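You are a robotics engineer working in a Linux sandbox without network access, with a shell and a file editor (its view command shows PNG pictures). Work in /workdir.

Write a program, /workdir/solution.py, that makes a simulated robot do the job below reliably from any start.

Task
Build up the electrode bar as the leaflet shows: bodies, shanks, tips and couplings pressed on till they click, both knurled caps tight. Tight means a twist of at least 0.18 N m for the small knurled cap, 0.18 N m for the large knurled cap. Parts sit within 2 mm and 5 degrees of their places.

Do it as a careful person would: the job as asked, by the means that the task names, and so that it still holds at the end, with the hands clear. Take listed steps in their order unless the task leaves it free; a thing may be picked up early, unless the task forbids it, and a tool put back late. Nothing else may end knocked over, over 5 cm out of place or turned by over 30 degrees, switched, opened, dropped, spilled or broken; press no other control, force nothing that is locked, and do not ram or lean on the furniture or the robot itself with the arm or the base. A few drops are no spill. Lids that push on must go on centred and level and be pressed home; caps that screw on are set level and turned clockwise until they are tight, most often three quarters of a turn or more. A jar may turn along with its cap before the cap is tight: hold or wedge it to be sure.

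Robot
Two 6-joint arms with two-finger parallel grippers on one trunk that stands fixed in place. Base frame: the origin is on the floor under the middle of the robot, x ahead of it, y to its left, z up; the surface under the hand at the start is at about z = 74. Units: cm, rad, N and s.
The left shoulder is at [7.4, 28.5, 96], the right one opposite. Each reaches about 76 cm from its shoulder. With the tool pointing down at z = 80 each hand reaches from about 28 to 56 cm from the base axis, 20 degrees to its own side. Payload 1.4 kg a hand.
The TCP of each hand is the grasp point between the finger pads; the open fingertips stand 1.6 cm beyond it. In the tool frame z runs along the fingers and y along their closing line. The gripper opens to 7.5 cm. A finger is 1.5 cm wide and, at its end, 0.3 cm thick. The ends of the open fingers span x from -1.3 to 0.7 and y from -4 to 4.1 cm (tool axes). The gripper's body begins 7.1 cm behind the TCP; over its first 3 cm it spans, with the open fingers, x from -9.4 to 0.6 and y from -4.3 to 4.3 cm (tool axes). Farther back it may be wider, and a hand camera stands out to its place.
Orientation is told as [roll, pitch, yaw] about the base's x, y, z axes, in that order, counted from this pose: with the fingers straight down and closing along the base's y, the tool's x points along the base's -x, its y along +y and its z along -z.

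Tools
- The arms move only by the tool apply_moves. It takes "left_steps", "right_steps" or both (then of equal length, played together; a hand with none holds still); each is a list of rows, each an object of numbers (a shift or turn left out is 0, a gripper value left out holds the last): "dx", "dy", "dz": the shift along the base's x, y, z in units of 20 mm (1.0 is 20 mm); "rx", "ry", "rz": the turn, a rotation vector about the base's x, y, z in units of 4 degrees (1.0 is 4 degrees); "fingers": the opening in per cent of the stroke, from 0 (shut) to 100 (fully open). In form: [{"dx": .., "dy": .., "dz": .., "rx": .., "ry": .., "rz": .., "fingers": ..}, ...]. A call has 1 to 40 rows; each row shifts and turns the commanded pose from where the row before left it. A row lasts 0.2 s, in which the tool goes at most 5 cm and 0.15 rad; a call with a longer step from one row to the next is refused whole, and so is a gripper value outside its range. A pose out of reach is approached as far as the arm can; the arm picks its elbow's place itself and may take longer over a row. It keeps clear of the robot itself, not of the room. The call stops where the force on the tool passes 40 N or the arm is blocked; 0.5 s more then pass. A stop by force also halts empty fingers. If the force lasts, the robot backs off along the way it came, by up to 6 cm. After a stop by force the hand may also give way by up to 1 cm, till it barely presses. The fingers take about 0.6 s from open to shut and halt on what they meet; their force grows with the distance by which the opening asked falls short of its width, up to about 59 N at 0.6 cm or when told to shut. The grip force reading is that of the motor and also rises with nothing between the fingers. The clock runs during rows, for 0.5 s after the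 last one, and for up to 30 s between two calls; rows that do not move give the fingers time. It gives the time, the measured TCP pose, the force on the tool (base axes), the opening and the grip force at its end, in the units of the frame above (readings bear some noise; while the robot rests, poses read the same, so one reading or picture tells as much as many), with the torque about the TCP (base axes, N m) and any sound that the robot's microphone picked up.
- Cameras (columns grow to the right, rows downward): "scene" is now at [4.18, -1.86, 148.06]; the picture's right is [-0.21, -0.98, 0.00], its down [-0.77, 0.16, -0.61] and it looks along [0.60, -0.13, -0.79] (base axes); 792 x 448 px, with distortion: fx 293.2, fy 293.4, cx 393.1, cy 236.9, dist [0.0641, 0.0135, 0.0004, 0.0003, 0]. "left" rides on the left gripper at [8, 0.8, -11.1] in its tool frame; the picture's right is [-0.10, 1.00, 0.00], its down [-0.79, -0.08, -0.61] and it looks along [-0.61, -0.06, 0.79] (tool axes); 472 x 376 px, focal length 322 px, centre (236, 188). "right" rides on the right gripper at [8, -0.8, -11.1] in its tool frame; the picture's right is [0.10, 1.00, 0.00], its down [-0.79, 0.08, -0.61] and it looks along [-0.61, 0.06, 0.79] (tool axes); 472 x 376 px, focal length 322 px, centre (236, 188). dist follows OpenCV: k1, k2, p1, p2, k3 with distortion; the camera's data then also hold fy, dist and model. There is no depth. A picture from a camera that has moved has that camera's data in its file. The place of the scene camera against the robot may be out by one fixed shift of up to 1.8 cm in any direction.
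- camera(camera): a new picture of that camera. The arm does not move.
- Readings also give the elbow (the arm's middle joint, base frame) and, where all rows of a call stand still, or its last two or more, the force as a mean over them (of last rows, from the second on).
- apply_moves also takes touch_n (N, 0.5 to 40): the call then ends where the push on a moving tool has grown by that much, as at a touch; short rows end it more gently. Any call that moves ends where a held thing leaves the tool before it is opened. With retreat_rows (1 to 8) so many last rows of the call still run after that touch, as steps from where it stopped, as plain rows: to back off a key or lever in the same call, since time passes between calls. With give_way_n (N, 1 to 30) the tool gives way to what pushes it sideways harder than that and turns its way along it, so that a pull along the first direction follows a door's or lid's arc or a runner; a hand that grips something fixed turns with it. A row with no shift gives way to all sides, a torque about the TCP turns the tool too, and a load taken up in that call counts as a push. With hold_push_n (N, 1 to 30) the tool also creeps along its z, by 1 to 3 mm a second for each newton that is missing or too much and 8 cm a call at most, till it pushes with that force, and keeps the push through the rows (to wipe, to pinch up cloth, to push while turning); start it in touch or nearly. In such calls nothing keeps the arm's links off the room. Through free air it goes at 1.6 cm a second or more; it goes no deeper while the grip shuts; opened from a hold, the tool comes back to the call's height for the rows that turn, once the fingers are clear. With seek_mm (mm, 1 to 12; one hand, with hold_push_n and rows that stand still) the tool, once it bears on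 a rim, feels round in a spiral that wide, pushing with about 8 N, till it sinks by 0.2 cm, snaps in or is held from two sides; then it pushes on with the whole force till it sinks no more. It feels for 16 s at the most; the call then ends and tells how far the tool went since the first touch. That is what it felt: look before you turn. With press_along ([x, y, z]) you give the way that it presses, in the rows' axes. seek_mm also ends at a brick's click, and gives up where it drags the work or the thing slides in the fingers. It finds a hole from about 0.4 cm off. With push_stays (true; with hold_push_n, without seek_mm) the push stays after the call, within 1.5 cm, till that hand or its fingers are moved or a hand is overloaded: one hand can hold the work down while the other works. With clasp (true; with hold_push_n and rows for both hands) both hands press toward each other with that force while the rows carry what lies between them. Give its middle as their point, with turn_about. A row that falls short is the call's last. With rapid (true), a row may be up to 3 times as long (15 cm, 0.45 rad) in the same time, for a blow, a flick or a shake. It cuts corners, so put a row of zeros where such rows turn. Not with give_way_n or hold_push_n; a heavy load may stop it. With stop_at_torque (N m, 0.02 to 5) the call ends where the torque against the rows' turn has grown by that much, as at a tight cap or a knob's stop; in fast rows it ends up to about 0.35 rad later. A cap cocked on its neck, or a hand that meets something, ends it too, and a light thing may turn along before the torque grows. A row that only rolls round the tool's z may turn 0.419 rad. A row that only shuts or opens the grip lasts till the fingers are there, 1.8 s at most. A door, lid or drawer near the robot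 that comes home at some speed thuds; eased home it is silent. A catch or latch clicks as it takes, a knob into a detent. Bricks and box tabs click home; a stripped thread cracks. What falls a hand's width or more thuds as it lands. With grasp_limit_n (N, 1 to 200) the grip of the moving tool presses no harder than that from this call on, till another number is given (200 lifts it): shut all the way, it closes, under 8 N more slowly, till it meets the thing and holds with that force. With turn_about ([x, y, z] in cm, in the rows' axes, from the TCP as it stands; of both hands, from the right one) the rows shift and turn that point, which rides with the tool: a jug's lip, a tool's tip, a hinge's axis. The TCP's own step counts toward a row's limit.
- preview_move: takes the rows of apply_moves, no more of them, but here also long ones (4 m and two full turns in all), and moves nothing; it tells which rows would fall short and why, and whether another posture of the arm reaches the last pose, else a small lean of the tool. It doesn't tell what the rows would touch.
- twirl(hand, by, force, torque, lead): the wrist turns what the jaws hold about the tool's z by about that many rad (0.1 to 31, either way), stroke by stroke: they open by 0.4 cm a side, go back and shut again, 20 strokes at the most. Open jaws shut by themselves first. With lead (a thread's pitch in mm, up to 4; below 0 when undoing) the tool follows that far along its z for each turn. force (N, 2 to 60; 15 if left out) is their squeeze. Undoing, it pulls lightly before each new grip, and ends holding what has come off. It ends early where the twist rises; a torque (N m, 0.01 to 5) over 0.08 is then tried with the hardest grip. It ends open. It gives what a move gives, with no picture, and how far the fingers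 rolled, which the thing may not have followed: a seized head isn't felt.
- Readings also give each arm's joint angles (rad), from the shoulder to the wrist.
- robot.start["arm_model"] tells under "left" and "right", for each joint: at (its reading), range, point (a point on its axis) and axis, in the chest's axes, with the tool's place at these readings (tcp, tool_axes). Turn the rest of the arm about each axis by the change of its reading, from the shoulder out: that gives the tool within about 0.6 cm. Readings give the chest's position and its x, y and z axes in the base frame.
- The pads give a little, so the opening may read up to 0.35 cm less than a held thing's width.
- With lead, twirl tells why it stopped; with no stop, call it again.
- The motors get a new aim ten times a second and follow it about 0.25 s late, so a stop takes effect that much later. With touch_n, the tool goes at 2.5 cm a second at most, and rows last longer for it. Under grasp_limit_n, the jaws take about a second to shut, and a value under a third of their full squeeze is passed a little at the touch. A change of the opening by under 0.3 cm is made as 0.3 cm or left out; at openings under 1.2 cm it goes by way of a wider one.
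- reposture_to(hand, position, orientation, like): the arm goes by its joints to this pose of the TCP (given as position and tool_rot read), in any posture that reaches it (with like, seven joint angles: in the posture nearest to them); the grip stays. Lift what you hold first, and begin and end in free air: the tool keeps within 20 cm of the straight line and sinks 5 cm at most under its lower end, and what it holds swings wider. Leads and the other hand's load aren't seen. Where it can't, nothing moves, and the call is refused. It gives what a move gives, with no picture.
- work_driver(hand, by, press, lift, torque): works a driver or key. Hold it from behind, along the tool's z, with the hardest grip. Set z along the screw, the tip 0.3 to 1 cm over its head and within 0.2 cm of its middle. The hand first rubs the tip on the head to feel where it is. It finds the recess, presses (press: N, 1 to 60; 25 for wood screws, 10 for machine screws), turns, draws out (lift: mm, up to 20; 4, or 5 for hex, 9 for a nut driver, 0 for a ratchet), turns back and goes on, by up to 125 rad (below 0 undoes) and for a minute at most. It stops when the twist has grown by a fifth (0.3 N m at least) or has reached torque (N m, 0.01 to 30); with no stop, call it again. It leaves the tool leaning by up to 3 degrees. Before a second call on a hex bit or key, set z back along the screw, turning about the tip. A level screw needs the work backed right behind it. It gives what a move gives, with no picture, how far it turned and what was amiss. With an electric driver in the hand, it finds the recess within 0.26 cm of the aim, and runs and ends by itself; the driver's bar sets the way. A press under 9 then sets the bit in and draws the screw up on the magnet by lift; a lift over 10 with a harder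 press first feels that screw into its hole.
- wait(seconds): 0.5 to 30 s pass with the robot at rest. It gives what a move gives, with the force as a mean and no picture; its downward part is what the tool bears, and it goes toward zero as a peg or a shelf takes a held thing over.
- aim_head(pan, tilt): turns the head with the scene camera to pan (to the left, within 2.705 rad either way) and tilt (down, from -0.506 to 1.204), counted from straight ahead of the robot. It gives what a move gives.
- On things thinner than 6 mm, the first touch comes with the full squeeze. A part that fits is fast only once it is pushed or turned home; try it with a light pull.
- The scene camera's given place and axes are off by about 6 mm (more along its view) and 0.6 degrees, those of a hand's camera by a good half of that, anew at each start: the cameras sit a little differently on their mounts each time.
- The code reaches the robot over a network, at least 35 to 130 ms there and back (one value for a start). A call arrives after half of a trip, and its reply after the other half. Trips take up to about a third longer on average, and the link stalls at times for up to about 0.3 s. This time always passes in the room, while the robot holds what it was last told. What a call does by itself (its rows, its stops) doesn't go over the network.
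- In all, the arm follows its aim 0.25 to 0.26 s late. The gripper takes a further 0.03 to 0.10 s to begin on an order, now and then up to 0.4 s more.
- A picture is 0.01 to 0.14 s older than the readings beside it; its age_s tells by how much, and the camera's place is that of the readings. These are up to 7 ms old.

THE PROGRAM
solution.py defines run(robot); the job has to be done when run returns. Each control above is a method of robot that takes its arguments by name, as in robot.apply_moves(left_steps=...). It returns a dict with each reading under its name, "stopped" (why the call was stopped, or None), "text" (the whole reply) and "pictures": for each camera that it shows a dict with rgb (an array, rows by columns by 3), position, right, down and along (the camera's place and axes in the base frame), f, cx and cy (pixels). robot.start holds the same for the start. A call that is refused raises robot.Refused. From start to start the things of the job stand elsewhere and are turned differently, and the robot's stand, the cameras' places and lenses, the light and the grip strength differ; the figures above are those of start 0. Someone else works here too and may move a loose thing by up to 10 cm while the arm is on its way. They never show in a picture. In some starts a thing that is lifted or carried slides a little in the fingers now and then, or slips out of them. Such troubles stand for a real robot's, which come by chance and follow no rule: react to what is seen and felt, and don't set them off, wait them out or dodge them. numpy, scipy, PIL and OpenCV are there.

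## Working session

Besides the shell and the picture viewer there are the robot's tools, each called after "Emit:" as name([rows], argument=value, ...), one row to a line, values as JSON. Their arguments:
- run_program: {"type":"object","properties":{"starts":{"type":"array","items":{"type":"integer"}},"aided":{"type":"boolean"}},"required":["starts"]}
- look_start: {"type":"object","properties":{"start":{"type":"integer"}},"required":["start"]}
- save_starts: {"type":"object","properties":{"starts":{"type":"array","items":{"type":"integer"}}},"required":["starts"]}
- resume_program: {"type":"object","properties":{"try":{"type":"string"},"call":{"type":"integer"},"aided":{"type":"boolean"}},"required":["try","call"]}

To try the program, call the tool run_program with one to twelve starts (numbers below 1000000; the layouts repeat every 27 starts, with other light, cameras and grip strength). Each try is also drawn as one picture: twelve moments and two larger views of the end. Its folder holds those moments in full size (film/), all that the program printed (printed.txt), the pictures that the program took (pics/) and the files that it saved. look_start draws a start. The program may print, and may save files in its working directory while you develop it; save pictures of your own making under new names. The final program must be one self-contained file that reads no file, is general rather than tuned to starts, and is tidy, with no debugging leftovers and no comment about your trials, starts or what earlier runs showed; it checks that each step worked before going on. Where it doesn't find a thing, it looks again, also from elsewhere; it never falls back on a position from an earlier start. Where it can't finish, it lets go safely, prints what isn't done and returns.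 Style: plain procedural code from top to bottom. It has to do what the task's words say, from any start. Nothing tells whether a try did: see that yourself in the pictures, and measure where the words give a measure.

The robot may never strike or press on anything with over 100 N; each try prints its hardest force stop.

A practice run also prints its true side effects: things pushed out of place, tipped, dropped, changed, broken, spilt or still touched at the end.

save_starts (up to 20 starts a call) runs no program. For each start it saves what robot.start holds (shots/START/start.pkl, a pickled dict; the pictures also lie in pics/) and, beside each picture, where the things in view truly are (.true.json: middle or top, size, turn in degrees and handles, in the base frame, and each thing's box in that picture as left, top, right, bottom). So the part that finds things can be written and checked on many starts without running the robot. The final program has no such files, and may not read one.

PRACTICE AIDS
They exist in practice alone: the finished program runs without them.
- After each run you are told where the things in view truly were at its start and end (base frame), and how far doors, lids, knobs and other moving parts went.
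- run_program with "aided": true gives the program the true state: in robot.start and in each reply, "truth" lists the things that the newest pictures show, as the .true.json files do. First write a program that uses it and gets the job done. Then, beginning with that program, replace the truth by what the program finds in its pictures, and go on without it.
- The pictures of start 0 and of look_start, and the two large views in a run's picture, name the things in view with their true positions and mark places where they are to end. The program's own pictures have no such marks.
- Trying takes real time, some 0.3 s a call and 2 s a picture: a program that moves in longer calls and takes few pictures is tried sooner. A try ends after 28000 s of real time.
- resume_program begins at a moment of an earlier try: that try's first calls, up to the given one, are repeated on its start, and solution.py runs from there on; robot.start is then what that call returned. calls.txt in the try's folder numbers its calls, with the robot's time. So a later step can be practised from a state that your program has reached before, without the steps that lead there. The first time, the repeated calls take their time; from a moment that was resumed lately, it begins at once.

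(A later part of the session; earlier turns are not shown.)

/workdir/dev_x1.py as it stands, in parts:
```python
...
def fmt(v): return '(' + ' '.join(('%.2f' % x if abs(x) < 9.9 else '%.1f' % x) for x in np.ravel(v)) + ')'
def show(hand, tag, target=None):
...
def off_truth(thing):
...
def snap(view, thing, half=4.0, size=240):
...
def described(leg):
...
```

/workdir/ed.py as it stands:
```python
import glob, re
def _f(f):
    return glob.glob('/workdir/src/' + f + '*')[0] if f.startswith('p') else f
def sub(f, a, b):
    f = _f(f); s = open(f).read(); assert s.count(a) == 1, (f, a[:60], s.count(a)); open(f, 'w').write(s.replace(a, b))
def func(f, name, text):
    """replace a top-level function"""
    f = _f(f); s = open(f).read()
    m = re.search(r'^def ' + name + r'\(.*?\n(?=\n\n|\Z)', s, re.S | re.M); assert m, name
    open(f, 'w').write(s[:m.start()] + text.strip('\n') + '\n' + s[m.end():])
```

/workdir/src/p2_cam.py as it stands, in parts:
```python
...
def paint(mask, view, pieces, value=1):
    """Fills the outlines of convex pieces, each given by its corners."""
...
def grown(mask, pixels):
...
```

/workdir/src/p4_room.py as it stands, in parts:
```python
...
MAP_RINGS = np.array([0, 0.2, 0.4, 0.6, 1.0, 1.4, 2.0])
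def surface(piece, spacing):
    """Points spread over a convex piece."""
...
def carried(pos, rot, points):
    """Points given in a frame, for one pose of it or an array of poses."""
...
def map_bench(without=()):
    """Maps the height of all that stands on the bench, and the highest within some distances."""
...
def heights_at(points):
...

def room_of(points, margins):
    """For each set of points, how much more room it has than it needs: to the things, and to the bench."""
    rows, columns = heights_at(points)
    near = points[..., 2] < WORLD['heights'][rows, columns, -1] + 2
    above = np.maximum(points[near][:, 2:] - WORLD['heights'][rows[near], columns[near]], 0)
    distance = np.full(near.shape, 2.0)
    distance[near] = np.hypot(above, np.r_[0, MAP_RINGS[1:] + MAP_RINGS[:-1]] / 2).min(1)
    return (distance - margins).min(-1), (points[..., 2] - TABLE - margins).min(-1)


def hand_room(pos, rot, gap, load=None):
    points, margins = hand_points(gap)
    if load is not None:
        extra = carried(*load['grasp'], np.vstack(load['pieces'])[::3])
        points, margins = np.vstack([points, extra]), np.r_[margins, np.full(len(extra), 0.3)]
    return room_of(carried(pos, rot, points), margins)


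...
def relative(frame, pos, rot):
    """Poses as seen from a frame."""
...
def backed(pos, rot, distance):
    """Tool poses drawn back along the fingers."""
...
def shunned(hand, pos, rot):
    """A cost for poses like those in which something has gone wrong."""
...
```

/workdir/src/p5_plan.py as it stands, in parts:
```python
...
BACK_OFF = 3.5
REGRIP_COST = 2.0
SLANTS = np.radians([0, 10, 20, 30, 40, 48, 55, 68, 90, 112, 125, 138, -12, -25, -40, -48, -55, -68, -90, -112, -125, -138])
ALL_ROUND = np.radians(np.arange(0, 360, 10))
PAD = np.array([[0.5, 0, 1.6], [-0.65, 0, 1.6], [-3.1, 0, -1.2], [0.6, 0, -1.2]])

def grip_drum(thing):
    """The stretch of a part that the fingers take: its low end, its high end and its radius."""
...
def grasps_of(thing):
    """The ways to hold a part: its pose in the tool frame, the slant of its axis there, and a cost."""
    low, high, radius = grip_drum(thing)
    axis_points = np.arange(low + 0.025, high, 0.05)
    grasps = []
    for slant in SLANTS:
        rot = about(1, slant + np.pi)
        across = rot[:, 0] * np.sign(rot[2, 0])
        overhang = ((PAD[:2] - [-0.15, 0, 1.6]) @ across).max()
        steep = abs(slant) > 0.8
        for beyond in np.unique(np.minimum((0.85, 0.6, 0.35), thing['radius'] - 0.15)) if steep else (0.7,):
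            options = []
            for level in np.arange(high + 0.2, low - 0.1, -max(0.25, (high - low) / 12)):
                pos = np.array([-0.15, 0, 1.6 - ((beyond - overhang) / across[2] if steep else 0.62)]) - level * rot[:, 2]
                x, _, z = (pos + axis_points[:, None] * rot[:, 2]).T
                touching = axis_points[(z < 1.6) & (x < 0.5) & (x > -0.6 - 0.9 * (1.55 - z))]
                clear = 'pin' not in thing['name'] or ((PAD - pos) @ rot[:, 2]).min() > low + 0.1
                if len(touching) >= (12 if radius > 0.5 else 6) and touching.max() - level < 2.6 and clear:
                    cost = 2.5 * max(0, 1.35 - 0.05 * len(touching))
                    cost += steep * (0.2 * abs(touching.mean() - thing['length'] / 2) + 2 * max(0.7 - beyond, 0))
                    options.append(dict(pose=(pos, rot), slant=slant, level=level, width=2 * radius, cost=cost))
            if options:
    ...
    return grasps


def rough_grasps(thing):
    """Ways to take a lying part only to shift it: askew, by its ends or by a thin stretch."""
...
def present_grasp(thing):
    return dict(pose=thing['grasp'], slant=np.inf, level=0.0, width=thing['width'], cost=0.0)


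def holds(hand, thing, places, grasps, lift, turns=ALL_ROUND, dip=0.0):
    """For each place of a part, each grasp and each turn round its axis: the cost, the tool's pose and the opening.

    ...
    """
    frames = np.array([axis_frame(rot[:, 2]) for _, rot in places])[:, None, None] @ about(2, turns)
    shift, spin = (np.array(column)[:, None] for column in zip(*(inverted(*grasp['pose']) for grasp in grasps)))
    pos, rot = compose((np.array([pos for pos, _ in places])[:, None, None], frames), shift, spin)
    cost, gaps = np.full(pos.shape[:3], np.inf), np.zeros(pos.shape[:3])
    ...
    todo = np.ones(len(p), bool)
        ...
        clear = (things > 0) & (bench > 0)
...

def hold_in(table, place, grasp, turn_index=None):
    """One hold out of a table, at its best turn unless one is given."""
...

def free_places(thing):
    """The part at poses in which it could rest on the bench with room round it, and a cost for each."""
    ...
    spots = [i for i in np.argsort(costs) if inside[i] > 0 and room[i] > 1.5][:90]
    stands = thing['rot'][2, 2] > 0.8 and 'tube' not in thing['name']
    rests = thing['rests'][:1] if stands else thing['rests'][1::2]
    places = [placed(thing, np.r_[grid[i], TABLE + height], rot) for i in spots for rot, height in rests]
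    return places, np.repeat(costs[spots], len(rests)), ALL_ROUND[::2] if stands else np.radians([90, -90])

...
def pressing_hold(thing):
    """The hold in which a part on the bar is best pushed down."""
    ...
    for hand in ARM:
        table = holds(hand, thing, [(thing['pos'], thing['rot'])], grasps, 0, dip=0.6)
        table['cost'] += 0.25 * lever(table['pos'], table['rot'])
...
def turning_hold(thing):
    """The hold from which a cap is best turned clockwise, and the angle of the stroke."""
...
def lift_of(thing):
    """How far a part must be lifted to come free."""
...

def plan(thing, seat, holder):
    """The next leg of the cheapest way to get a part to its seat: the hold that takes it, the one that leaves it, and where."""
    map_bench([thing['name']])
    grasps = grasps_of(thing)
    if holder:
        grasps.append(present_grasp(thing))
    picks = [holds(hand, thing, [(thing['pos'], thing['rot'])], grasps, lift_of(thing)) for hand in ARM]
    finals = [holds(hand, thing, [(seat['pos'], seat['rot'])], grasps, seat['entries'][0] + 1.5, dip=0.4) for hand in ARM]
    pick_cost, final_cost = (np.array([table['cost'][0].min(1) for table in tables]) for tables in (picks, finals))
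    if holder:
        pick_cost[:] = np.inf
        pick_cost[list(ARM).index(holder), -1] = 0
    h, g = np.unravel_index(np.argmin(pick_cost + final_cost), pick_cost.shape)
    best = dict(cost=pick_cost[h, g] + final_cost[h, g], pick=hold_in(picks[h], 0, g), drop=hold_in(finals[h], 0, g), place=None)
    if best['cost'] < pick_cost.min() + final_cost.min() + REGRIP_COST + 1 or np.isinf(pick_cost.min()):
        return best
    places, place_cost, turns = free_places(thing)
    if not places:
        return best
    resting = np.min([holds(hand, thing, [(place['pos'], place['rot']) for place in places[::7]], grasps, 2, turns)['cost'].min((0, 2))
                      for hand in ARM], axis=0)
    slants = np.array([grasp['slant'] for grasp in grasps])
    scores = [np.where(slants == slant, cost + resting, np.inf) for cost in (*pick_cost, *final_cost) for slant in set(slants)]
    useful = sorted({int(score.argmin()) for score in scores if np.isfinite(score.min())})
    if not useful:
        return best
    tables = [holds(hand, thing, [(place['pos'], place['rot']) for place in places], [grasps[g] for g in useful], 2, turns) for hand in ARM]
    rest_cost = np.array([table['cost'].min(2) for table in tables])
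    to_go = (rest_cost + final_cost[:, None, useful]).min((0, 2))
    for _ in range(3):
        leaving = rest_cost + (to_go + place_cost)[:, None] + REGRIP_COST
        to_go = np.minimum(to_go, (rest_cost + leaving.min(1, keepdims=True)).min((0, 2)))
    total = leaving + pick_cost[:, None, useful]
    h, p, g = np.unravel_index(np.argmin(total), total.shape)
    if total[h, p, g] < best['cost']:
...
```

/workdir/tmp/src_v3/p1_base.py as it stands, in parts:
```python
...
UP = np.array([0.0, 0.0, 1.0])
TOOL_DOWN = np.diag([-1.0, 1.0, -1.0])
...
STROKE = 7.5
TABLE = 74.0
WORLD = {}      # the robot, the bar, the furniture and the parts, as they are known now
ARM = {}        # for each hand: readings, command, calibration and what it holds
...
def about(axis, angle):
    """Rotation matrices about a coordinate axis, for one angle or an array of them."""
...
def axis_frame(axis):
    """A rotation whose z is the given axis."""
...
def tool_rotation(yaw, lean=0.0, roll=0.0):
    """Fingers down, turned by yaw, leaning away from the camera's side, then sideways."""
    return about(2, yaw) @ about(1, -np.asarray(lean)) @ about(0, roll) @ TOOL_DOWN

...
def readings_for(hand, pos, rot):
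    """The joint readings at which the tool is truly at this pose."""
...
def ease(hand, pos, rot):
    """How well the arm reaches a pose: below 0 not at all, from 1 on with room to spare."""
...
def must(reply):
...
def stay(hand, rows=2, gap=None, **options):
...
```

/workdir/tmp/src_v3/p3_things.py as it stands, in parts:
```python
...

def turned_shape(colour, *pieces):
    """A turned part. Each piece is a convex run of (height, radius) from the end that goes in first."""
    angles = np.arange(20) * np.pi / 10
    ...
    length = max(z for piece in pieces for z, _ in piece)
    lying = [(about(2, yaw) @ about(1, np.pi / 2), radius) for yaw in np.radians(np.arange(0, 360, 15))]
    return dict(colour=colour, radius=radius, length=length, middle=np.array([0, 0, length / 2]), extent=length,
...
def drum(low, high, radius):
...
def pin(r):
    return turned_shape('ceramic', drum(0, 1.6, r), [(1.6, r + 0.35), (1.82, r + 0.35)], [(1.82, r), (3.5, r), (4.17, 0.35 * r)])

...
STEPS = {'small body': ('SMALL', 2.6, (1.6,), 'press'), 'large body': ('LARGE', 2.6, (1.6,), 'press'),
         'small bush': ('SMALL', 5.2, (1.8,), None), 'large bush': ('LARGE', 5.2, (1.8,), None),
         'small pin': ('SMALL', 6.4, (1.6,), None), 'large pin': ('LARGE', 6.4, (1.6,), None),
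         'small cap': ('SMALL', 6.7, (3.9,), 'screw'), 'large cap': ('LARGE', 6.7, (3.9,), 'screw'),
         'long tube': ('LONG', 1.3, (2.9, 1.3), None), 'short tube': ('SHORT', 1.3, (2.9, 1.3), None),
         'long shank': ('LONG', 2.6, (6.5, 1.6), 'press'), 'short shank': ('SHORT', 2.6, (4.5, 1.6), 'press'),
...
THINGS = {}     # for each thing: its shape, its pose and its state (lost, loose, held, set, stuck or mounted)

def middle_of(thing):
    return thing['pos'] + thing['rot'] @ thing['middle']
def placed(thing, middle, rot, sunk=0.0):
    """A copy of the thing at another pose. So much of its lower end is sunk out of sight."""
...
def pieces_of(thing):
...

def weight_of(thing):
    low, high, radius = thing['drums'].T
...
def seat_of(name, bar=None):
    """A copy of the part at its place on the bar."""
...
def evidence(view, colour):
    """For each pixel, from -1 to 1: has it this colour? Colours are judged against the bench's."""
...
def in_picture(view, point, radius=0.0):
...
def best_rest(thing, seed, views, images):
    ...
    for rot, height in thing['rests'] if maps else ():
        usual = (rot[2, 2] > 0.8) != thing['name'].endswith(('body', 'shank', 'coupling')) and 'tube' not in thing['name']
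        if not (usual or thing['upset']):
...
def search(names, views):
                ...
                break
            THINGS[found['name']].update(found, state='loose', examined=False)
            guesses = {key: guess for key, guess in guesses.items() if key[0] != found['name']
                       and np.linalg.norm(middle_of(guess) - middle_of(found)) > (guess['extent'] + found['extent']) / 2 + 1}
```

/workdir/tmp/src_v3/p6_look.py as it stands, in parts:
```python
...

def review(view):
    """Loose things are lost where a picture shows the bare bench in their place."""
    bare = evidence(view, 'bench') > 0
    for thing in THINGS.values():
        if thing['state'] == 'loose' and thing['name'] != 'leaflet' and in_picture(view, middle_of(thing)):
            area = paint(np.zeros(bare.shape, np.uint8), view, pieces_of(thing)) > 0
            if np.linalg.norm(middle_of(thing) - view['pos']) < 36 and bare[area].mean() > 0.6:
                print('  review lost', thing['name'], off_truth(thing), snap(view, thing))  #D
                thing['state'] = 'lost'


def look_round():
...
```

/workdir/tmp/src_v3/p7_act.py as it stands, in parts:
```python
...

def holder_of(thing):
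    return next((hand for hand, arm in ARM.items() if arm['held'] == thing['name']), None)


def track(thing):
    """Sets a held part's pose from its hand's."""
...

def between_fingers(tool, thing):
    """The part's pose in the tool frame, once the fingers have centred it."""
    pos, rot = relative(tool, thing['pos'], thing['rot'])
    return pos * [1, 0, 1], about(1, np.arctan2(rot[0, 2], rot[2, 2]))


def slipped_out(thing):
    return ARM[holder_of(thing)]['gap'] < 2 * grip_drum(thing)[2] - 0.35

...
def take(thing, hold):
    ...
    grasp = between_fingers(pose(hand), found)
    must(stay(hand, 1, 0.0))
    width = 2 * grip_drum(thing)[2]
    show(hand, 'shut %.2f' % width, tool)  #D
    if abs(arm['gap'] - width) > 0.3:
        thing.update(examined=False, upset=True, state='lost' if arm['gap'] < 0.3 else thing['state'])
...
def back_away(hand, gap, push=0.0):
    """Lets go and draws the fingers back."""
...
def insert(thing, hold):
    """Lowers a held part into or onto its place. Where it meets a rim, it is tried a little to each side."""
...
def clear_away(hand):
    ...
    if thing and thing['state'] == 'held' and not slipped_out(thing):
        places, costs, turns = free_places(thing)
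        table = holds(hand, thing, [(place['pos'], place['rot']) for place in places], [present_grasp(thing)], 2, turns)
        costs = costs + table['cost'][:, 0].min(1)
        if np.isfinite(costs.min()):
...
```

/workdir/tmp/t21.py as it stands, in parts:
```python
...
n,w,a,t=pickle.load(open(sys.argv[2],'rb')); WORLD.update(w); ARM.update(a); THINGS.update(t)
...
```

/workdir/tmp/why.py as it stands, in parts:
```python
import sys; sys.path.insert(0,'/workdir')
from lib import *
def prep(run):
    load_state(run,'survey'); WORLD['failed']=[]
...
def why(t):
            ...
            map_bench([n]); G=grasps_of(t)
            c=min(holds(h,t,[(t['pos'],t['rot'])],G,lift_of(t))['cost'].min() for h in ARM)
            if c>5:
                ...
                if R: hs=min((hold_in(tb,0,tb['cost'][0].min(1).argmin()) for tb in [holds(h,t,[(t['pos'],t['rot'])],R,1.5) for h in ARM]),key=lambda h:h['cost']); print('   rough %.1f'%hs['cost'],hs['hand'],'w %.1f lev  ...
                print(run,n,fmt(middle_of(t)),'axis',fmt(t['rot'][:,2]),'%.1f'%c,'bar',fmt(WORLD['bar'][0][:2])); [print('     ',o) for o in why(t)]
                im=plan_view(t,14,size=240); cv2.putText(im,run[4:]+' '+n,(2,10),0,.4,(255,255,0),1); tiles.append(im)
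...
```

```bash
cd /workdir && python3 - <<'EOF'
from ed import *
import re
s=open('src/p5_plan.py').read()
s=re.sub(r'def rough_grasps.*?\n\n\n','',s,count=1,flags=re.S)
s=s.replace('''def free_places(thing):''','''def shifting_hold(hand, thing):
    """A hold that only serves to get a part out of a tight spot or in from afar. It may be askew or by the ends.

    It is bred from random ones: the tool's yaw, lean and roll, a point of the part's axis and its place on the pads.
    """
    skin = carried(thing['pos'], thing['rot'], np.vstack([surface(piece, 0.3) for piece in thing['pieces']]))
    axis = thing['rot'][:, 2]
    lowest = max(thing['sunk'], 1.7 * ('pin' in thing['name'] and axis[2] > 0.8)) + 0.5
    low, high = np.array([(-4, -0.6, -0.5, lowest, -1.0, 0.1), (4, 1.0, 0.5, thing['length'] - 0.3, 0.4, 1.2)])
    tries = CHANCE.uniform(low, high, (60000, 6))
    for scatter in (0.06, 0.04, 0.03, 0.02, 0.01, 0):
        rot = tool_rotation(*tries[:, :3].T)
        pos = thing['pos'] + tries[:, 3:4] * axis - tries[:, 4:5] * rot[..., 0] - (1.6 - tries[:, 5:]) * rot[..., 2]
        spare_reach = np.minimum(ease(hand, pos, rot), ease(hand, pos + lift_of(thing) * UP, rot))
        kept = np.flatnonzero(spare_reach > -0.3)[:2500]
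        if not len(kept):
            return dict(cost=np.inf)
        tries, pos, rot, spare_reach = tries[kept], pos[kept], rot[kept], spare_reach[kept]
        x, y, z = np.moveaxis((skin - pos[:, None]) @ rot, -1, 0)
        between = (z < 1.6) & (x < 0.7) & (x > -0.85 - 0.9 * (1.6 - z))
        sides = np.array([(y * between).min(1), (y * between).max(1)])
        pos, width = pos + sides.mean(0)[:, None] * rot[..., 1], np.ptp(sides, axis=0)
        room = np.min([*hand_room(pos, rot, width + 0.8), *hand_room(*backed(pos, rot, 2), width + 0.8), STROKE - 0.8 - width], axis=0)
        grip = np.min([tries[:, 5], 0.5 - tries[:, 4], (tries[:, 4] + 0.6 + 0.9 * tries[:, 5]) / 1.35], axis=0)
        skew = np.arcsin(np.minimum(np.abs(rot[..., 1] @ axis), 1))
        cost = (2 * np.maximum(1 - spare_reach, 0) ** 2 + 8 * np.maximum(0.5 - room, 0) ** 2 + 30 * np.maximum(-room, 0)
                + 20 * np.maximum(0.5 - grip, 0) ** 2 + 2 * np.sin(2 * skew) + (0.5 + 20 * abs(axis[2])) * skew
                + 6 * rot[:, 2, 1] ** 2 + 0.3 * np.abs(tries[:, 3] - thing['length'] / 2) + shunned(hand, pos, rot))
        order = np.argsort(cost)[:60]
        tries = np.vstack([tries[order], np.clip(CHANCE.normal(np.tile(tries[order], (25, 1)), scatter * (high - low)), low, high)])
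    i = order[0]
    print('  shifting', hand, 'reach %.2f room %.2f grip %.2f skew %.0f width %.1f' % (spare_reach[i], room[i], grip[i], np.degrees(skew[i]), width[i]), fmt(np.degrees(tries[0, :3])), fmt(tries[0, 3:]))  #D
    grasp = dict(pose=relative((pos[i], rot[i]), thing['pos'], thing['rot']), slant=np.nan, level=tries[0, 3], width=width[i])
    return dict(hand=hand, grasp=grasp, cost=cost[i] if room[i] > -0.11 else np.inf, gap=width[i] + 0.8, tool=(pos[i], rot[i]))


def free_places(thing):''')
s=s.replace("REGRIP_COST = 2.0\n","REGRIP_COST = 2.0\nCHANCE = np.random.default_rng(0)\n")
open('src/p5_plan.py','w').write(s)
s=open('tmp/why.py').read()
s=re.sub(r"                R=rough.*?\n.*?\n","                t0=time.time(); print([round(shifting_hold(h,t)['cost'],1) for h in ARM], round(time.time()-t0,1))\n",s,count=1,flags=re.S).replace("from lib import *","from lib import *\nimport time").replace("; [print('     ',o) for o in why(t)]","")
open('tmp/why.py','w').write(s)
EOF
time python3 tmp/why.py 028_start0 028_start2 028_start6 028_start7 027_start9
```

```text
  shifting right reach 2.52 room 0.38 grip 0.50 skew 89 width 4.4 (75.3 3.17 0.39) (2.31 0.00 0.50)
[inf, np.float64(1.0)] 1.4
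028_start0 small body (48.9 -31.7 75.3) axis (0.97 -0.25 0.00) inf bar (48.0 -10.9)
  shifting left reach 0.80 room 0.27 grip 0.40 skew 0 width 1.6 (69.1 -6.14 -8.03) (0.51 -0.34 0.40)
  shifting right reach 0.48 room 0.10 grip 0.52 skew 2 width 2.0 (69.5 26.2 5.31) (1.00 -0.08 0.52)
[np.float64(1.8), np.float64(2.8)] 2.6
028_start0 long shank (52.4 -0.14 75.8) axis (-0.34 -0.94 0.00) inf bar (48.0 -10.9)
  shifting left reach 0.89 room -0.12 grip 0.47 skew 0 width 2.0 (-0.11 6.76 -2.15) (2.38 -0.01 0.47)
  shifting right reach 0.87 room -0.12 grip 0.48 skew 20 width 1.9 (17.9 28.5 3.67) (0.61 -0.02 0.48)
[inf, inf] 3.1
028_start2 red coupling (50.7 7.05 75.0) axis (-1.00 0.01 -0.00) inf bar (48.2 -11.0)
  shifting left reach 0.92 room 0.23 grip 0.35 skew 64 width 4.1 (-68.3 47.5 -3.89) (2.79 0.09 0.35)
  shifting right reach 0.71 room 0.21 grip 0.46 skew 1 width 1.9 (44.2 16.2 -0.27) (0.57 -0.19 0.46)
[np.float64(3.4), np.float64(1.5)] 2.2
028_start6 red coupling (56.9 -6.54 75.0) axis (0.71 0.71 -0.00) inf bar (48.1 -11.1)
  shifting left reach 0.34 room -0.40 grip 0.45 skew 89 width 5.6 (-1.68 55.6 0.81) (2.94 0.03 0.45)
[inf, inf] 0.9
028_start7 short shank (74.6 36.1 75.1) axis (-0.03 -1.00 -0.00) inf bar (53.1 4.16)
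  shifting right reach 0.59 room 0.10 grip 0.69 skew 4 width 1.9 (-16.8 56.9 8.22) (2.50 -0.19 0.77)
[inf, np.float64(3.9)] 0.9
027_start9 large bush (75.8 -18.5 75.4) axis (-0.00 -0.00 1.00) 6.3 bar (52.9 4.16)
  shifting left reach 0.54 room 0.27 grip 0.31 skew 7 width 1.8 (-79.9 50.8 18.7) (5.21 0.19 0.31)
  shifting right reach 0.52 room 0.20 grip 0.33 skew 42 width 3.0 (81.9 50.7 -23.7) (5.07 0.14 0.33)
[np.float64(3.1), np.float64(5.2)] 1.5
027_start9 short shank (67.8 2.04 75.1) axis (-0.30 0.95 -0.00) inf bar (52.9 4.16)
real	0m24.303s
user	0m22.936s
sys	0m1.560s
```

```bash
cd /workdir && python3 - <<'EOF'
from ed import *
func('p4','room_of','''def room_of(points, margins):
    """For each point, how much more room it has than it needs: to the things, and to the bench."""
    rows, columns = heights_at(points)
    near = points[..., 2] < WORLD['heights'][rows, columns, -1] + 2
    above = points[near][:, 2:] - WORLD['heights'][rows[near], columns[near]]
    distance = np.full(near.shape, 2.0)
    distance[near] = np.hypot(np.maximum(above, 0), np.r_[0, MAP_RINGS[1:] + MAP_RINGS[:-1]] / 2).min(1) + 0.3 * np.minimum(above[:, 0], 0)
    return np.array([distance, points[..., 2] - TABLE]) - margins''')
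sub('p4',"    return room_of(carried(pos, rot, points), margins)","    return room_of(carried(pos, rot, points), margins).min(-1)")
EOF
time python3 tmp/why.py 028_start0 028_start2 028_start6 028_start7 027_start9
```

```text
  shifting right reach 2.52 room 0.38 grip 0.50 skew 89 width 4.4 (75.3 3.17 0.39) (2.31 0.00 0.50)
[inf, np.float64(1.0)] 1.5
028_start0 small body (48.9 -31.7 75.3) axis (0.97 -0.25 0.00) inf bar (48.0 -10.9)
  shifting left reach 0.75 room 0.30 grip 0.39 skew 0 width 1.6 (69.8 -3.34 -7.73) (0.50 -0.28 0.39)
  shifting right reach 0.39 room 0.16 grip 0.47 skew 2 width 2.0 (68.1 27.4 8.00) (0.98 -0.04 0.47)
[np.float64(1.8), np.float64(2.8)] 2.5
028_start0 long shank (52.4 -0.14 75.8) axis (-0.34 -0.94 0.00) inf bar (48.0 -10.9)
  shifting left reach 1.36 room 0.02 grip 0.20 skew 89 width 4.8 (-91.6 21.4 -0.17) (1.38 0.29 0.20)
  shifting right reach 0.56 room -0.02 grip 0.22 skew 82 width 4.8 (89.9 15.4 -7.84) (4.44 -0.40 0.22)
[np.float64(5.0), np.float64(6.7)] 2.7
028_start2 red coupling (50.7 7.05 75.0) axis (-1.00 0.01 -0.00) inf bar (48.2 -11.0)
  shifting left reach 0.92 room 0.23 grip 0.35 skew 64 width 4.1 (-68.3 47.5 -3.89) (2.79 0.09 0.35)
  shifting right reach 0.71 room 0.21 grip 0.46 skew 1 width 1.9 (44.2 16.2 -0.27) (0.57 -0.19 0.46)
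[np.float64(3.4), np.float64(1.5)] 2.3
028_start6 red coupling (56.9 -6.54 75.0) axis (0.71 0.71 -0.00) inf bar (48.1 -11.1)
  shifting left reach -0.04 room -0.41 grip 0.10 skew 66 width 4.1 (21.7 55.2 0.28) (4.69 0.23 0.10)
[inf, inf] 0.8
028_start7 short shank (74.6 36.1 75.1) axis (-0.03 -1.00 -0.00) inf bar (53.1 4.16)
  shifting right reach 0.61 room 0.10 grip 0.52 skew 5 width 1.8 (-18.0 56.9 8.83) (2.48 -0.02 0.62)
[inf, np.float64(4.0)] 0.9
027_start9 large bush (75.8 -18.5 75.4) axis (-0.00 -0.00 1.00) 6.3 bar (52.9 4.16)
  shifting left reach 0.55 room 0.19 grip 0.35 skew 8 width 2.1 (-79.4 51.5 19.0) (4.72 0.14 0.35)
  shifting right reach 0.25 room 0.22 grip 0.31 skew 45 width 3.6 (73.5 52.7 -14.2) (3.57 0.12 0.31)
[np.float64(3.1), np.float64(5.3)] 1.5
027_start9 short shank (67.8 2.04 75.1) axis (-0.30 0.95 -0.00) inf bar (52.9 4.16)
real	0m23.961s
user	0m21.932s
sys	0m2.216s
```

```bash
cd /workdir && cat > tmp/why3.py <<'EOF'
import sys; sys.path.insert(0,'/workdir'); sys.path.insert(0,'/workdir/tmp')
from why import *
prep('028_start7'); t=THINGS['short shank']
print(fmt(ARM['left']['shift']),fmt(np.degrees(ARM['left']['offset'])), fmt(WORLD['bar'][0]))
for dx in (0,-0.4,-0.8,-1.2):
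    u=dict(t,pos=t['pos']+[dx,0,0]); map_bench([t['name']]); print(dx,shifting_hold('left',u)['cost'])
H=WORLD['heights'][...,0]; print(H[heights_at(np.array([60,35.]))])
for lean in (44,46,48,50,52):
    rot=tool_rotation(0,np.radians(lean)); pos=np.array([74.6,36.1,75.1])-rot@[0.35,0,1.45]
    print(lean,ease('left',pos,rot),fmt(readings_for('left',pos,rot)),hand_room(pos,rot,6.4))
EOF
python3 tmp/why3.py
```

```text
(-1.74 0.55 0.63) (-0.19 0.85 -0.41 -4.42 -1.57 -2.66) (53.1 4.16 74.0)
  shifting left reach -0.04 room -0.30 grip 0.16 skew 65 width 4.3 (23.2 55.9 -0.08) (3.77 0.33 0.16)
0 inf
  shifting left reach -0.10 room -0.36 grip 0.23 skew 67 width 4.2 (19.6 54.0 1.77) (5.26 0.27 0.23)
-0.4 inf
  shifting left reach -0.20 room -0.13 grip 0.10 skew 58 width 3.6 (-45.1 39.5 28.1) (5.12 0.09 0.10)
-0.8 inf
  shifting left reach -0.27 room -0.10 grip 0.28 skew 68 width 4.2 (-29.5 41.5 26.3) (5.22 0.17 0.28)
-1.2 13.356554438812195
76.77625
44 -0.7318927082452698 (-0.09 1.55 0.25 0.64 1.54 -0.02) [0.48 0.8 ]
46 -0.7318927082452698 (-0.09 1.56 0.25 0.60 1.53 -0.02) [-0.03  0.8 ]
48 -0.7318927082452698 (-0.09 1.57 0.25 0.55 1.53 -0.02) [-0.44  0.81]
50 -0.7318927082452698 (-0.09 1.59 0.25 0.51 1.53 -0.01) [-0.6   0.81]
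52 -0.3267837011980122 (-0.09 1.52 0.41 0.38 1.52 -0.01) [-0.75  0.81]
```

```bash
cd /workdir && python3 - <<'EOF'
from ed import *
sub('p1','''    """Fingers down, turned by yaw, leaning away from the camera's side, then sideways."""
    return about(2, yaw) @ about(1, -np.asarray(lean)) @ about(0, roll) @ TOOL_DOWN''','''    """Fingers down, turned by yaw, with the closing line tilted by roll, and leaning away from the camera's side."""
    return about(2, yaw) @ about(0, roll) @ about(1, -np.asarray(lean)) @ TOOL_DOWN''')
sub('p5',"(-4, -0.6, -0.5, lowest, -1.0, 0.1), (4, 1.0, 0.5, thing['length'] - 0.3, 0.4, 1.2)","(-4, -0.6, -0.8, lowest, -1.0, 0.1), (4, 1.15, 0.8, thing['length'] - 0.3, 0.4, 1.2)")
EOF
python3 tmp/why3.py | head -9
```

```text
(-1.74 0.55 0.63) (-0.19 0.85 -0.41 -4.42 -1.57 -2.66) (53.1 4.16 74.0)
  shifting left reach 0.06 room -0.10 grip 0.23 skew 42 width 2.5 (-43.1 47.7 26.0) (5.26 0.27 0.39)
0 13.440349059398372
  shifting left reach -0.23 room 0.10 grip 0.19 skew 52 width 2.8 (-25.0 40.6 30.5) (5.11 0.31 0.22)
-0.4 10.900034037375917
  shifting left reach -0.12 room 0.06 grip 0.11 skew 61 width 3.1 (-21.5 44.0 21.8) (5.26 0.39 0.11)
-0.8 10.983209029165678
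  shifting left reach -0.27 room 0.02 grip 0.14 skew 57 width 2.9 (-26.8 41.6 22.5) (5.23 0.36 0.24)
-1.2 11.627521080320822
```

```bash
cd /workdir && python3 - <<'EOF'
from ed import *
# shapes: lying pins rest on collar and point
sub('p3','def turned_shape(colour, *pieces):\n    """A turned part. Each piece is a convex run of (height, radius) from the end that goes in first."""',
 'def turned_shape(colour, *pieces, dip=0.0):\n    """A turned part. Each piece is a convex run of (height, radius) from the end that goes in first. Lying, its top may dip."""')
sub('p3',"    lying = [(about(2, yaw) @ about(1, np.pi / 2), radius) for yaw in np.radians(np.arange(0, 360, 15))]",
 "    lying = [(about(2, yaw) @ about(1, np.pi / 2 + dip), radius - dip / 3) for yaw in np.radians(np.arange(0, 360, 15))]")
sub('p3',"    return turned_shape('ceramic', drum(0, 1.6, r), [(1.6, r + 0.35), (1.82, r + 0.35)], [(1.82, r), (3.5, r), (4.17, 0.35 * r)])",
 "    collar, point = [(1.6, r + 0.35), (1.82, r + 0.35)], [(1.82, r), (3.5, r), (4.17, 0.35 * r)]\n    return turned_shape('ceramic', drum(0, 1.6, r), collar, point, dip=0.2)")
sub('p3',"        usual = (rot[2, 2] > 0.8) != thing['name'].endswith(('body', 'shank', 'coupling')) and 'tube' not in thing['name']",
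 "        usual = (rot[2, 2] > 0.8) == stands(thing) and 'tube' not in thing['name']")
sub('p3',"def weight_of(thing):",'''def stands(thing):
    """Whether the thing is one that stands on the bench rather than lies."""
    return not thing['name'].endswith(('body', 'tube', 'shank', 'coupling', 'leaflet', 'holder')) or 'half' in thing


def weight_of(thing):''')
sub('p3',"('body', 'tube', 'shank', 'coupling', 'leaflet', 'holder')) or 'half' in thing","('body', 'tube', 'shank', 'coupling'))")
sub('p5',"(0.85, 0.6, 0.35)","(0.85, 0.6, 0.3)")
sub('p5',"    return dict(pose=thing['grasp'], slant=np.inf, level=0.0, width=thing['width'], cost=0.0)",
"    return dict(pose=thing['grasp'], slant=np.inf, level=0.0, width=ARM[holder_of(thing)]['gap'] + 0.1, cost=0.0)\n\n\ndef askew(grasp):\n    return abs(grasp[1][1, 2]) > 0.2")
sub('p5',"np.array([axis_frame(rot[:, 2]) for _, rot in places])","np.array([rot if rot[2, 2] > 0.9 else axis_frame(rot[:, 2]) for _, rot in places])")
sub('p5',"ALL_ROUND = np.radians(np.arange(0, 360, 10))\n","ALL_ROUND, LEVEL = np.radians(np.arange(0, 360, 10)), np.radians([90, -90])\n")
sub('p5',"""    stands = thing['rot'][2, 2] > 0.8 and 'tube' not in thing['name']
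    rests = thing['rests'][:1] if stands else thing['rests'][1::2]
    places = [placed(thing, np.r_[grid[i], TABLE + height], rot) for i in spots for rot, height in rests]
    return places, np.repeat(costs[spots], len(rests)), ALL_ROUND[::2] if stands else np.radians([90, -90])""",
"""    rests = [(rot, height, 3.0 * stands(thing)) for rot, height in thing['rests'][1::2]]
    rests += [(about(2, yaw), thing['length'] / 2, 0.0) for yaw in ALL_ROUND[:18:2] if stands(thing)]
    places = [placed(thing, np.r_[grid[i], TABLE + height], rot) for i in spots for rot, height, _ in rests]
    return places, np.array([costs[i] + extra for i in spots for *_, extra in rests])""")
func('p5','plan','''def plan(thing, seat, holder):
    """The next leg of the cheapest way to get a part to its seat: the hold that takes it, the one that leaves it, and where."""
    map_bench([thing['name']])
    grasps = grasps_of(thing) + ([present_grasp(thing)] if holder else [])
    picks = [holds(hand, [thing], grasps, lift_of(thing)) for hand in ARM]
    finals = [holds(hand, [seat], grasps, seat['entries'][0] + 1.5, dip=0.4) for hand in ARM]
    pick_cost, final_cost = (np.array([table['cost'][0].min(1) for table in tables]) for tables in (picks, finals))
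    if holder:
        pick_cost[:] = np.inf
        pick_cost[list(ARM).index(holder), -1] = 0
        final_cost[:, -1] += np.inf if askew(thing['grasp']) else 0
    h, g = np.unravel_index(np.argmin(pick_cost + final_cost), pick_cost.shape)
    best = dict(cost=pick_cost[h, g] + final_cost[h, g], pick=hold_in(picks[h], 0, g), drop=hold_in(finals[h], 0, g), place=None)
    if best['cost'] > pick_cost.min() + final_cost.min() + REGRIP_COST + 1:
        places, place_cost = free_places(thing)
        resting = np.min([holds(hand, places[::13], grasps, 2, LEVEL)['cost'].min((0, 2)) for hand in ARM], axis=0)
        slants = np.array([grasp['slant'] for grasp in grasps])
        scores = [np.where(slants == slant, cost + np.minimum(resting, 20), np.inf) for cost in (*pick_cost, *final_cost) for slant in set(slants)]
        useful = sorted({int(score.argmin()) for score in scores if np.isfinite(score.min())})
        tables = [holds(hand, places, [grasps[g] for g in useful], 2, LEVEL) for hand in ARM]
        rest_cost = np.array([table['cost'].min(2) for table in tables])
        to_go = (rest_cost + final_cost[:, None, useful]).min((0, 2))
        for _ in range(3):
            leaving = rest_cost + (to_go + place_cost)[:, None] + REGRIP_COST
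            to_go = np.minimum(to_go, (rest_cost + leaving.min(1, keepdims=True)).min((0, 2)))
        total = leaving + pick_cost[:, None, useful]
        h, p, g = np.unravel_index(np.argmin(total), total.shape)
        if total[h, p, g] < best['cost']:
            best = dict(cost=total[h, p, g], pick=hold_in(picks[h], 0, useful[g]), drop=hold_in(tables[h], p, g), place=places[p])
    if not holder and best['cost'] > final_cost.min() + 8:
        shift = min((shifting_hold(hand, thing) for hand in ARM), key=lambda hold: hold['cost'])
        if shift['cost'] + 1 < best['pick']['cost'] or np.isinf(best['cost']):
            best.update(cost=shift['cost'], pick=shift)
    return best''')
sub('p5',"def holds(hand, thing, places, grasps, lift, turns=ALL_ROUND, dip=0.0):","def holds(hand, places, grasps, lift, turns=ALL_ROUND, dip=0.0):")
sub('p5',"np.array([rot if rot[2, 2] > 0.9 else axis_frame(rot[:, 2]) for _, rot in places])","np.array([place['rot'] if place['rot'][2, 2] > 0.9 else axis_frame(place['rot'][:, 2]) for place in places])")
sub('p5',"np.array([pos for pos, _ in places])","np.array([place['pos'] for place in places])")
s=open('src/p5_plan.py').read().replace("holds(hand, thing, [(thing['pos'], thing['rot'])], grasps, 0, dip=0.6)","holds(hand, [thing], grasps, 0, dip=0.6)"); open('src/p5_plan.py','w').write(s)
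sub('p7',"""        places, costs, turns = free_places(thing)
        table = holds(hand, thing, [(place['pos'], place['rot']) for place in places], [present_grasp(thing)], 2, turns)
""","""        places, costs = free_places(thing)
        table = holds(hand, places, [present_grasp(thing)], 2, LEVEL)
""")
sub('p7',"""def holder_of(thing):
    return next((hand for hand, arm in ARM.items() if arm['held'] == thing['name']), None)


""","")
sub('p3',"def middle_of(thing):","""def holder_of(thing):
    return next((hand for hand, arm in ARM.items() if arm['held'] == thing['name']), None)


def middle_of(thing):""")
func('p7','between_fingers','''def between_fingers(tool, thing):
    """The part's pose in the tool frame, once the fingers have centred it. Taken askew, it is likely to stay so."""
    pos, rot = relative(tool, thing['pos'], thing['rot'])
    if askew((pos, rot)):
        return pos, rot
    return pos * [1, 0, 1], about(1, np.arctan2(rot[0, 2], rot[2, 2]))''')
sub('p7',"< 2 * grip_drum(thing)[2] - 0.35","< 2 * thing['drums'][:, 2].min() - 0.35")
sub('p7',"""    must(stay(hand, 1, 0.0))
    width = 2 * grip_drum(thing)[2]
    show(hand, 'shut %.2f' % width, tool)  #D
    if abs(arm['gap'] - width) > 0.3:""","""    rough, width = np.isnan(hold['grasp']['slant']), hold['grasp']['width']
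    must(stay(hand, 1, 0.0, grasp_limit_n=20 if askew(grasp) else 200))
    show(hand, 'shut %.2f' % width, tool)  #D
    if not (2 * thing['drums'][:, 2].min() if rough else width) - 0.3 < arm['gap'] < width + 0.3 + rough:""")
sub('p7',"state='loose', examined=False)\n    back_away(hand, hold['gap'])","state='loose', examined=False)\n    thing['upset'] |= askew(thing['grasp']) or stands(thing)\n    back_away(hand, hold['gap'])")
EOF
sed -i "s/holds(h,t,\[(t\['pos'\],t\['rot'\])\],G,/holds(h,[t],G,/" tmp/why.py
cat > tmp/bench3.py <<'EOF'
import sys; sys.path.insert(0,'/workdir'); sys.path.insert(0,'/workdir/tmp')
from why import *
for run in sys.argv[1:]:
    prep(run); print(run,'bar',fmt(WORLD['bar'][0][:2])); t0=time.time()
    for n in STEPS:
        t=THINGS[n]
        if t['state']!='lost':
            leg=plan(t,seat_of(n),None)
            if leg['cost']>9 or np.isnan(leg['pick'].get('grasp',{}).get('slant',0)): print('    ',f"{n} {fmt(middle_of(t))} {described(leg) if np.isfinite(leg['cost']) else 'INF'}")
        t.update(seat_of(n),state='mounted')
        if STEPS[n][3]=='press' and pressing_hold(t)['cost']>8: print('    ',f"{n} press {pressing_hold(t)['cost']:.1f}")
        if STEPS[n][3]=='screw' and turning_hold(t)[0]['cost']>6: print('    ',f"{n} turn {turning_hold(t)[0]['cost']:.1f}")
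    print('    ',round(time.time()-t0),'s')
EOF
(python3 tmp/bench3.py 028_start0 025_start1 028_start2 025_start3 028_start4 025_start5 028_start6 > tmp/b1.txt 2>&1 &  python3 tmp/bench3.py 028_start7 027_start8 027_start9 027_start10 028_start11 028_start12 028_start14 > tmp/b2.txt 2>&1; wait); cat tmp/b1.txt tmp/b2.txt | cut -c1-170
```

```text
028_start0 bar (48.0 -10.9)
  shifting left reach -0.23 room -0.12 grip 0.10 skew 40 width 2.5 (-76.2 53.1 43.6) (0.50 -0.04 0.10)
  shifting right reach 1.09 room 0.52 grip 0.42 skew 0 width 1.6 (-14.2 36.9 3.29) (0.54 0.08 0.42)
     small body (48.9 -31.7 75.3) 0.7 r snan l0.5 c0.7 yaw-17 -> l s0 l3.5 cinf yaw-0 
  shifting left reach 0.71 room 0.27 grip 0.41 skew 0 width 1.6 (70.1 -2.74 -7.49) (0.95 0.07 0.41)
  shifting right reach 0.51 room 0.10 grip 0.41 skew 0 width 2.0 (69.9 26.7 5.96) (0.96 -0.17 0.41)
     long shank (52.4 -0.14 75.8) 1.7 l snan l0.9 c1.7 yaw70 -> l s0 l6.3 cinf yaw-0 
     17 s
025_start1 bar (48.2 -11.3)
  shifting right reach 1.59 room 0.45 grip 0.47 skew 90 width 4.4 (-18.9 40.3 -0.40) (2.21 0.03 0.56)
     small body (64.6 -40.9 75.3) 0.9 r snan l2.2 c0.9 yaw-19 -> r s-90 l2.8 c0.3 yaw-30 (39.0 -15.0 75.3)
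     14 s
028_start2 bar (48.2 -11.0)
  shifting left reach 1.32 room 0.06 grip 0.17 skew 87 width 4.8 (-93.3 21.0 -1.75) (2.14 0.33 0.21)
  shifting right reach 0.53 room -0.02 grip 0.21 skew 82 width 4.8 (90.9 14.9 -7.90) (4.44 -0.39 0.21)
     red coupling (50.7 7.05 75.0) 4.9 l snan l2.1 c4.9 yaw-93 -> l s0 l3.5 cinf yaw0 
     14 s
025_start3 bar (48.4 -11.3)
     13 s
028_start4 bar (48.1 -1.07)
  shifting left reach 0.90 room 0.24 grip 0.32 skew 0 width 1.1 (54.5 2.43 -6.33) (4.23 0.11 0.32)
  shifting right reach 0.71 room 0.10 grip 0.29 skew 27 width 2.4 (21.8 26.5 33.9) (3.68 0.21 0.31)
     red coupling (52.4 8.19 75.6) 1.8 l snan l4.2 c1.8 yaw55 -> l s68 l3.0 c2.3 yaw-150 (36.0 12.0 75.0)
     16 s
025_start5 bar (48.1 9.03)
  shifting left reach 1.60 room 0.19 grip 0.42 skew 4 width 2.2 (-17.9 30.9 -1.43) (6.88 -0.26 0.42)
  shifting right reach 1.08 room 0.30 grip 0.45 skew 75 width 6.4 (60.9 43.5 -2.10) (7.05 0.03 0.45)
     long shank (61.0 4.74 75.1) 2.1 l snan l6.9 c2.1 yaw-17 -> l s-68 l6.3 c2.2 yaw-60 (60.0 15.0 75.1)
  shifting left reach 0.94 room 0.31 grip 0.45 skew 0 width 2.0 (-29.7 8.35 1.22) (1.34 -0.05 0.45)
     red coupling (55.2 28.4 75.0) 0.7 l snan l1.3 c0.7 yaw-30 -> l s-90 l2.0 c0.4 yaw60 (39.0 24.0 75.0)
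     14 s
028_start6 bar (48.1 -11.1)
  shifting left reach 0.61 room 0.28 grip 0.36 skew 62 width 4.3 (-73.6 44.1 -0.90) (2.41 0.07 0.36)
  shifting right reach 0.58 room 0.34 grip 0.35 skew 1 width 1.9 (44.0 16.3 1.64) (0.55 -0.03 0.35)
     red coupling (56.9 -6.54 75.0) 1.7 r snan l0.6 c1.7 yaw44 -> l s0 l3.5 cinf yaw0 
     14 s
028_start7 bar (53.1 4.16)
  shifting left reach -0.12 room 0.05 grip 0.17 skew 44 width 2.5 (-37.8 40.5 30.5) (5.13 0.33 0.33)
     short shank (74.6 36.1 75.1) 11.0 l snan l5.1 c11.0 yaw-61 -> l s0 l4.5 cinf yaw-1 
     11 s
027_start8 bar (53.1 -5.97)
     13 s
027_start9 bar (52.9 4.16)
  shifting right reach 0.54 room 0.10 grip 0.49 skew 4 width 1.8 (-10.0 57.0 4.15) (2.34 0.01 0.73)
     large bush (75.8 -18.5 75.4) 3.8 r snan l2.3 c3.8 yaw-16 -> l s0 l2.8 cinf yaw0 
  shifting left reach 0.72 room 0.09 grip 0.30 skew 4 width 2.2 (-68.7 52.1 19.1) (4.04 0.20 0.31)
  shifting right reach 0.72 room 0.20 grip 0.32 skew 41 width 2.8 (63.9 53.3 -18.5) (5.26 0.16 0.32)
     short shank (67.8 2.04 75.1) 3.6 l snan l4.0 c3.6 yaw-92 -> l s0 l4.5 cinf yaw0 
  shifting left reach 0.72 room 0.03 grip 0.57 skew 3 width 1.7 (-74.1 47.9 0.41) (0.50 -0.12 0.57)
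  shifting right reach 0.33 room 0.01 grip 0.27 skew 12 width 1.7 (-61.9 -12.0 33.1) (4.36 -0.22 0.27)
     red coupling (61.8 7.08 75.0) 9.9 l s138 l3.2 c3.6 yaw-77 -> l s138 l3.2 c1.4 yaw-90 (45.0 -18.0 75.0)
     13 s
027_start10 bar (48.1 -0.95)
     15 s
028_start11 bar (48.2 -10.9)
     9 s
028_start12 bar (47.9 -5.89)
  shifting left reach 0.90 room 0.40 grip 0.41 skew 90 width 5.6 (1.35 36.0 -0.09) (3.44 0.08 0.41)
     short shank (65.8 26.3 75.1) 1.3 l snan l3.4 c1.3 yaw1 -> l s-68 l2.5 c2.2 yaw-0 (39.0 15.0 75.1)
     11 s
028_start14 bar (53.1 -11.1)
  shifting left reach 0.92 room 0.33 grip 0.39 skew 89 width 4.8 (-25.9 32.0 -0.03) (2.04 0.11 0.39)
  shifting right reach 0.26 room 0.25 grip 0.30 skew 35 width 2.7 (27.3 41.0 -5.19) (2.34 0.19 0.30)
     red coupling (61.5 5.08 75.0) 1.5 l snan l2.0 c1.5 yaw-26 -> l s-90 l2.0 c1.0 yaw60 (42.0 -3.00 75.0)
     13 s
```

```bash
cd /workdir && python3 - <<'EOF'
from ed import *
sub('p5',"shift['cost'] + 1 < best['pick']['cost']","shift['cost'] + 2 < best['pick']['cost']")
func('p6','review','''def review(view):
    """Loose things are lost where a picture shows the bare bench in their place, and nothing of their colour near it."""
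    bare = evidence(view, 'bench') > 0
    for thing in THINGS.values():
        distance = np.linalg.norm(middle_of(thing) - view['pos'])
        if thing['state'] == 'loose' and thing['name'] != 'leaflet' and distance < 36 and in_picture(view, middle_of(thing), -2):
            area = paint(np.zeros(bare.shape, np.uint8), view, pieces_of(thing))
            left = (evidence(view, thing['colour']) > 0)[grown(area, int(view['f'] / distance)) > 0].sum()
            if bare[area > 0].mean() > 0.6 and left < 0.25 * area.sum():
                print('  review lost', thing['name'], off_truth(thing), snap(view, thing))  #D
                thing['state'] = 'lost\'''')
EOF
python3 dig.py 028_start11 "blue" | cut -c1-190 | head -70
```

```text
left 4 (-0.05 0.59 -0.01 0.96 1.31 1.70) (0.32 0.00 0.33) (7.90 0.90 -11.1)
right 4 (-0.09 0.04 0.54 4.76 -0.90 -0.80) (2.36 -0.17 -0.16) (7.87 -0.95 -10.9)
bar (48.2 -10.9 74.0) (0.00 0.00 0.26) lost []
== blue coupling t 1520.3
  examine (45.6 26.4 75.0) fit 0.98 seen 1.00 lead 0.27 T[-0.02 0.28 -0.02 t90/90] #985
  plan 2.6 l s55 l3.0 c1.1 yaw79 -> l s55 l3.0 c1.5 yaw-50 
  pecks@1.35 n=1 last (-0.00 -0.12) h 1.17
  pecks@1.35 n=1 last (-0.11 0.01) h 1.04
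  pecks@1.35 n=1 last (0.11 -0.25) h 1.31
  pecks@1.35 n=1 last (0.06 0.04) h 1.18
  pecks@1.35 n=1 last (-0.17 -0.15) h 1.04
  pecks@1.35 n=1 last (0.17 -0.09) h 1.14
  pecks@1.35 n=1 last (-0.06 -0.28) h 1.36
  pecks@1.35 n=1 last (-0.05 0.17) h 1.19
  pecks@1.35 n=1 last (-0.28 -0.02) h 0.99
  pecks@1.35 n=1 last (0.28 -0.22) h 1.24
  pecks@1.35 n=1 last (0.05 -0.42) h 1.36
  pecks@1.35 n=1 last (-0.22 0.14) h 1.02
  pecks@1.35 n=1 last (0.22 -0.38) h 1.36
  pecks@1.35 n=1 last (0.23 0.07) h 1.31
  pecks@1.35 n=1 last (-0.23 -0.32) h 1.39
  pecks@1.35 n=1 last (0.12 0.20) h 1.37
  pecks@1.35 n=1 last (-0.34 -0.19) h 1.37
  pecks@1.35 n=1 last (0.34 -0.06) h 1.35
  pecks@1.35 n=1 last (-0.12 -0.45) h 1.38
  pecks@1.35 n=1 last (-0.16 0.30) h 1.22
  pecks@1.35 n=1 last (-0.39 0.11) h 1.10
  pecks@1.35 n=1 last (0.39 -0.35) h 1.38
  pecks@1.35 n=1 last (0.16 -0.55) h 1.39
  pecks@1.35 n=1 last (-0.33 0.27) h 1.15
  pecks@1.35 n=1 last (0.33 -0.51) h 1.38
  TROUBLE the blue coupling doesn't go in 1155
  pecks@1.35 n=1 last (0.00 0.00) h 1.05
  pecks@1.35 n=1 last (-0.17 0.00) h 1.07
  pecks@1.35 n=1 last (0.17 0.00) h 1.06
  pecks@1.35 n=1 last (-0.08 0.15) h 1.09
  pecks@1.35 n=1 last (-0.08 -0.15) h 1.37
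  pecks@1.35 n=1 last (0.09 0.15) h 1.08
  pecks@1.35 n=1 last (0.09 -0.15) h 1.40
  pecks@1.35 n=1 last (-0.25 0.15) h 1.05
  pecks@1.35 n=1 last (-0.25 -0.15) h 1.38
  pecks@1.35 n=1 last (0.26 0.15) h 1.40
  pecks@1.35 n=1 last (0.26 -0.15) h 1.33
  pecks@1.35 n=1 last (-0.34 0.00) h 1.40
  pecks@1.35 n=1 last (0.34 0.00) h 1.35
  pecks@1.35 n=1 last (0.00 0.30) h 1.05
  pecks@1.35 n=1 last (0.00 -0.30) h 1.36
  pecks@1.35 n=1 last (-0.17 0.30) h 1.22
  pecks@1.35 n=1 last (-0.17 -0.30) h 1.36
  pecks@1.35 n=1 last (0.17 0.30) h 1.31
  pecks@1.35 n=1 last (0.17 -0.30) h 1.36
  pecks@1.35 n=1 last (-0.42 0.15) h 1.01
  pecks@1.35 n=1 last (-0.42 -0.15) h 1.35
  pecks@1.35 n=1 last (0.43 0.15) h 1.34
  pecks@1.35 n=1 last (0.43 -0.15) h 1.35
  pecks@1.35 n=1 last (-0.51 0.00) h 1.34
  pecks@1.35 n=1 last (0.51 0.00) h 1.36
  TROUBLE the blue coupling doesn't go in 1326
  plan inf l s0 l3.5 c1.9 yaw80 -> l s0 l3.5 c1.8 yaw70 
  TROUBLE there is no way to bring the blue coupling to its place 1328
  plan inf l s0 l3.5 c2.3 yaw80 -> l s0 l3.5 c1.8 yaw70 
  TROUBLE there is no way to bring the blue coupling to its place 1330
  plan inf l s0 l3.5 c3.6 yaw-150 -> l s0 l3.5 c1.8 yaw70 
  TROUBLE there is no way to bring the blue coupling to its place 1332
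  plan inf l s0 l3.5 cinf yaw-0 -> l s0 l3.5 c1.8 yaw70 
  TROUBLE there is no way to bring the blue coupling to its place 1334
  plan inf l s0 l3.5 cinf yaw-0 -> l s0 l3.5 c1.8 yaw70 
  TROUBLE there is no way to bring the blue coupling to its place 1336
  plan inf l s0 l3.5 cinf yaw-0 -> l s0 l3.5 c1.8 yaw70 
  TROUBLE there is no way to bring the blue coupling to its place 1338
```

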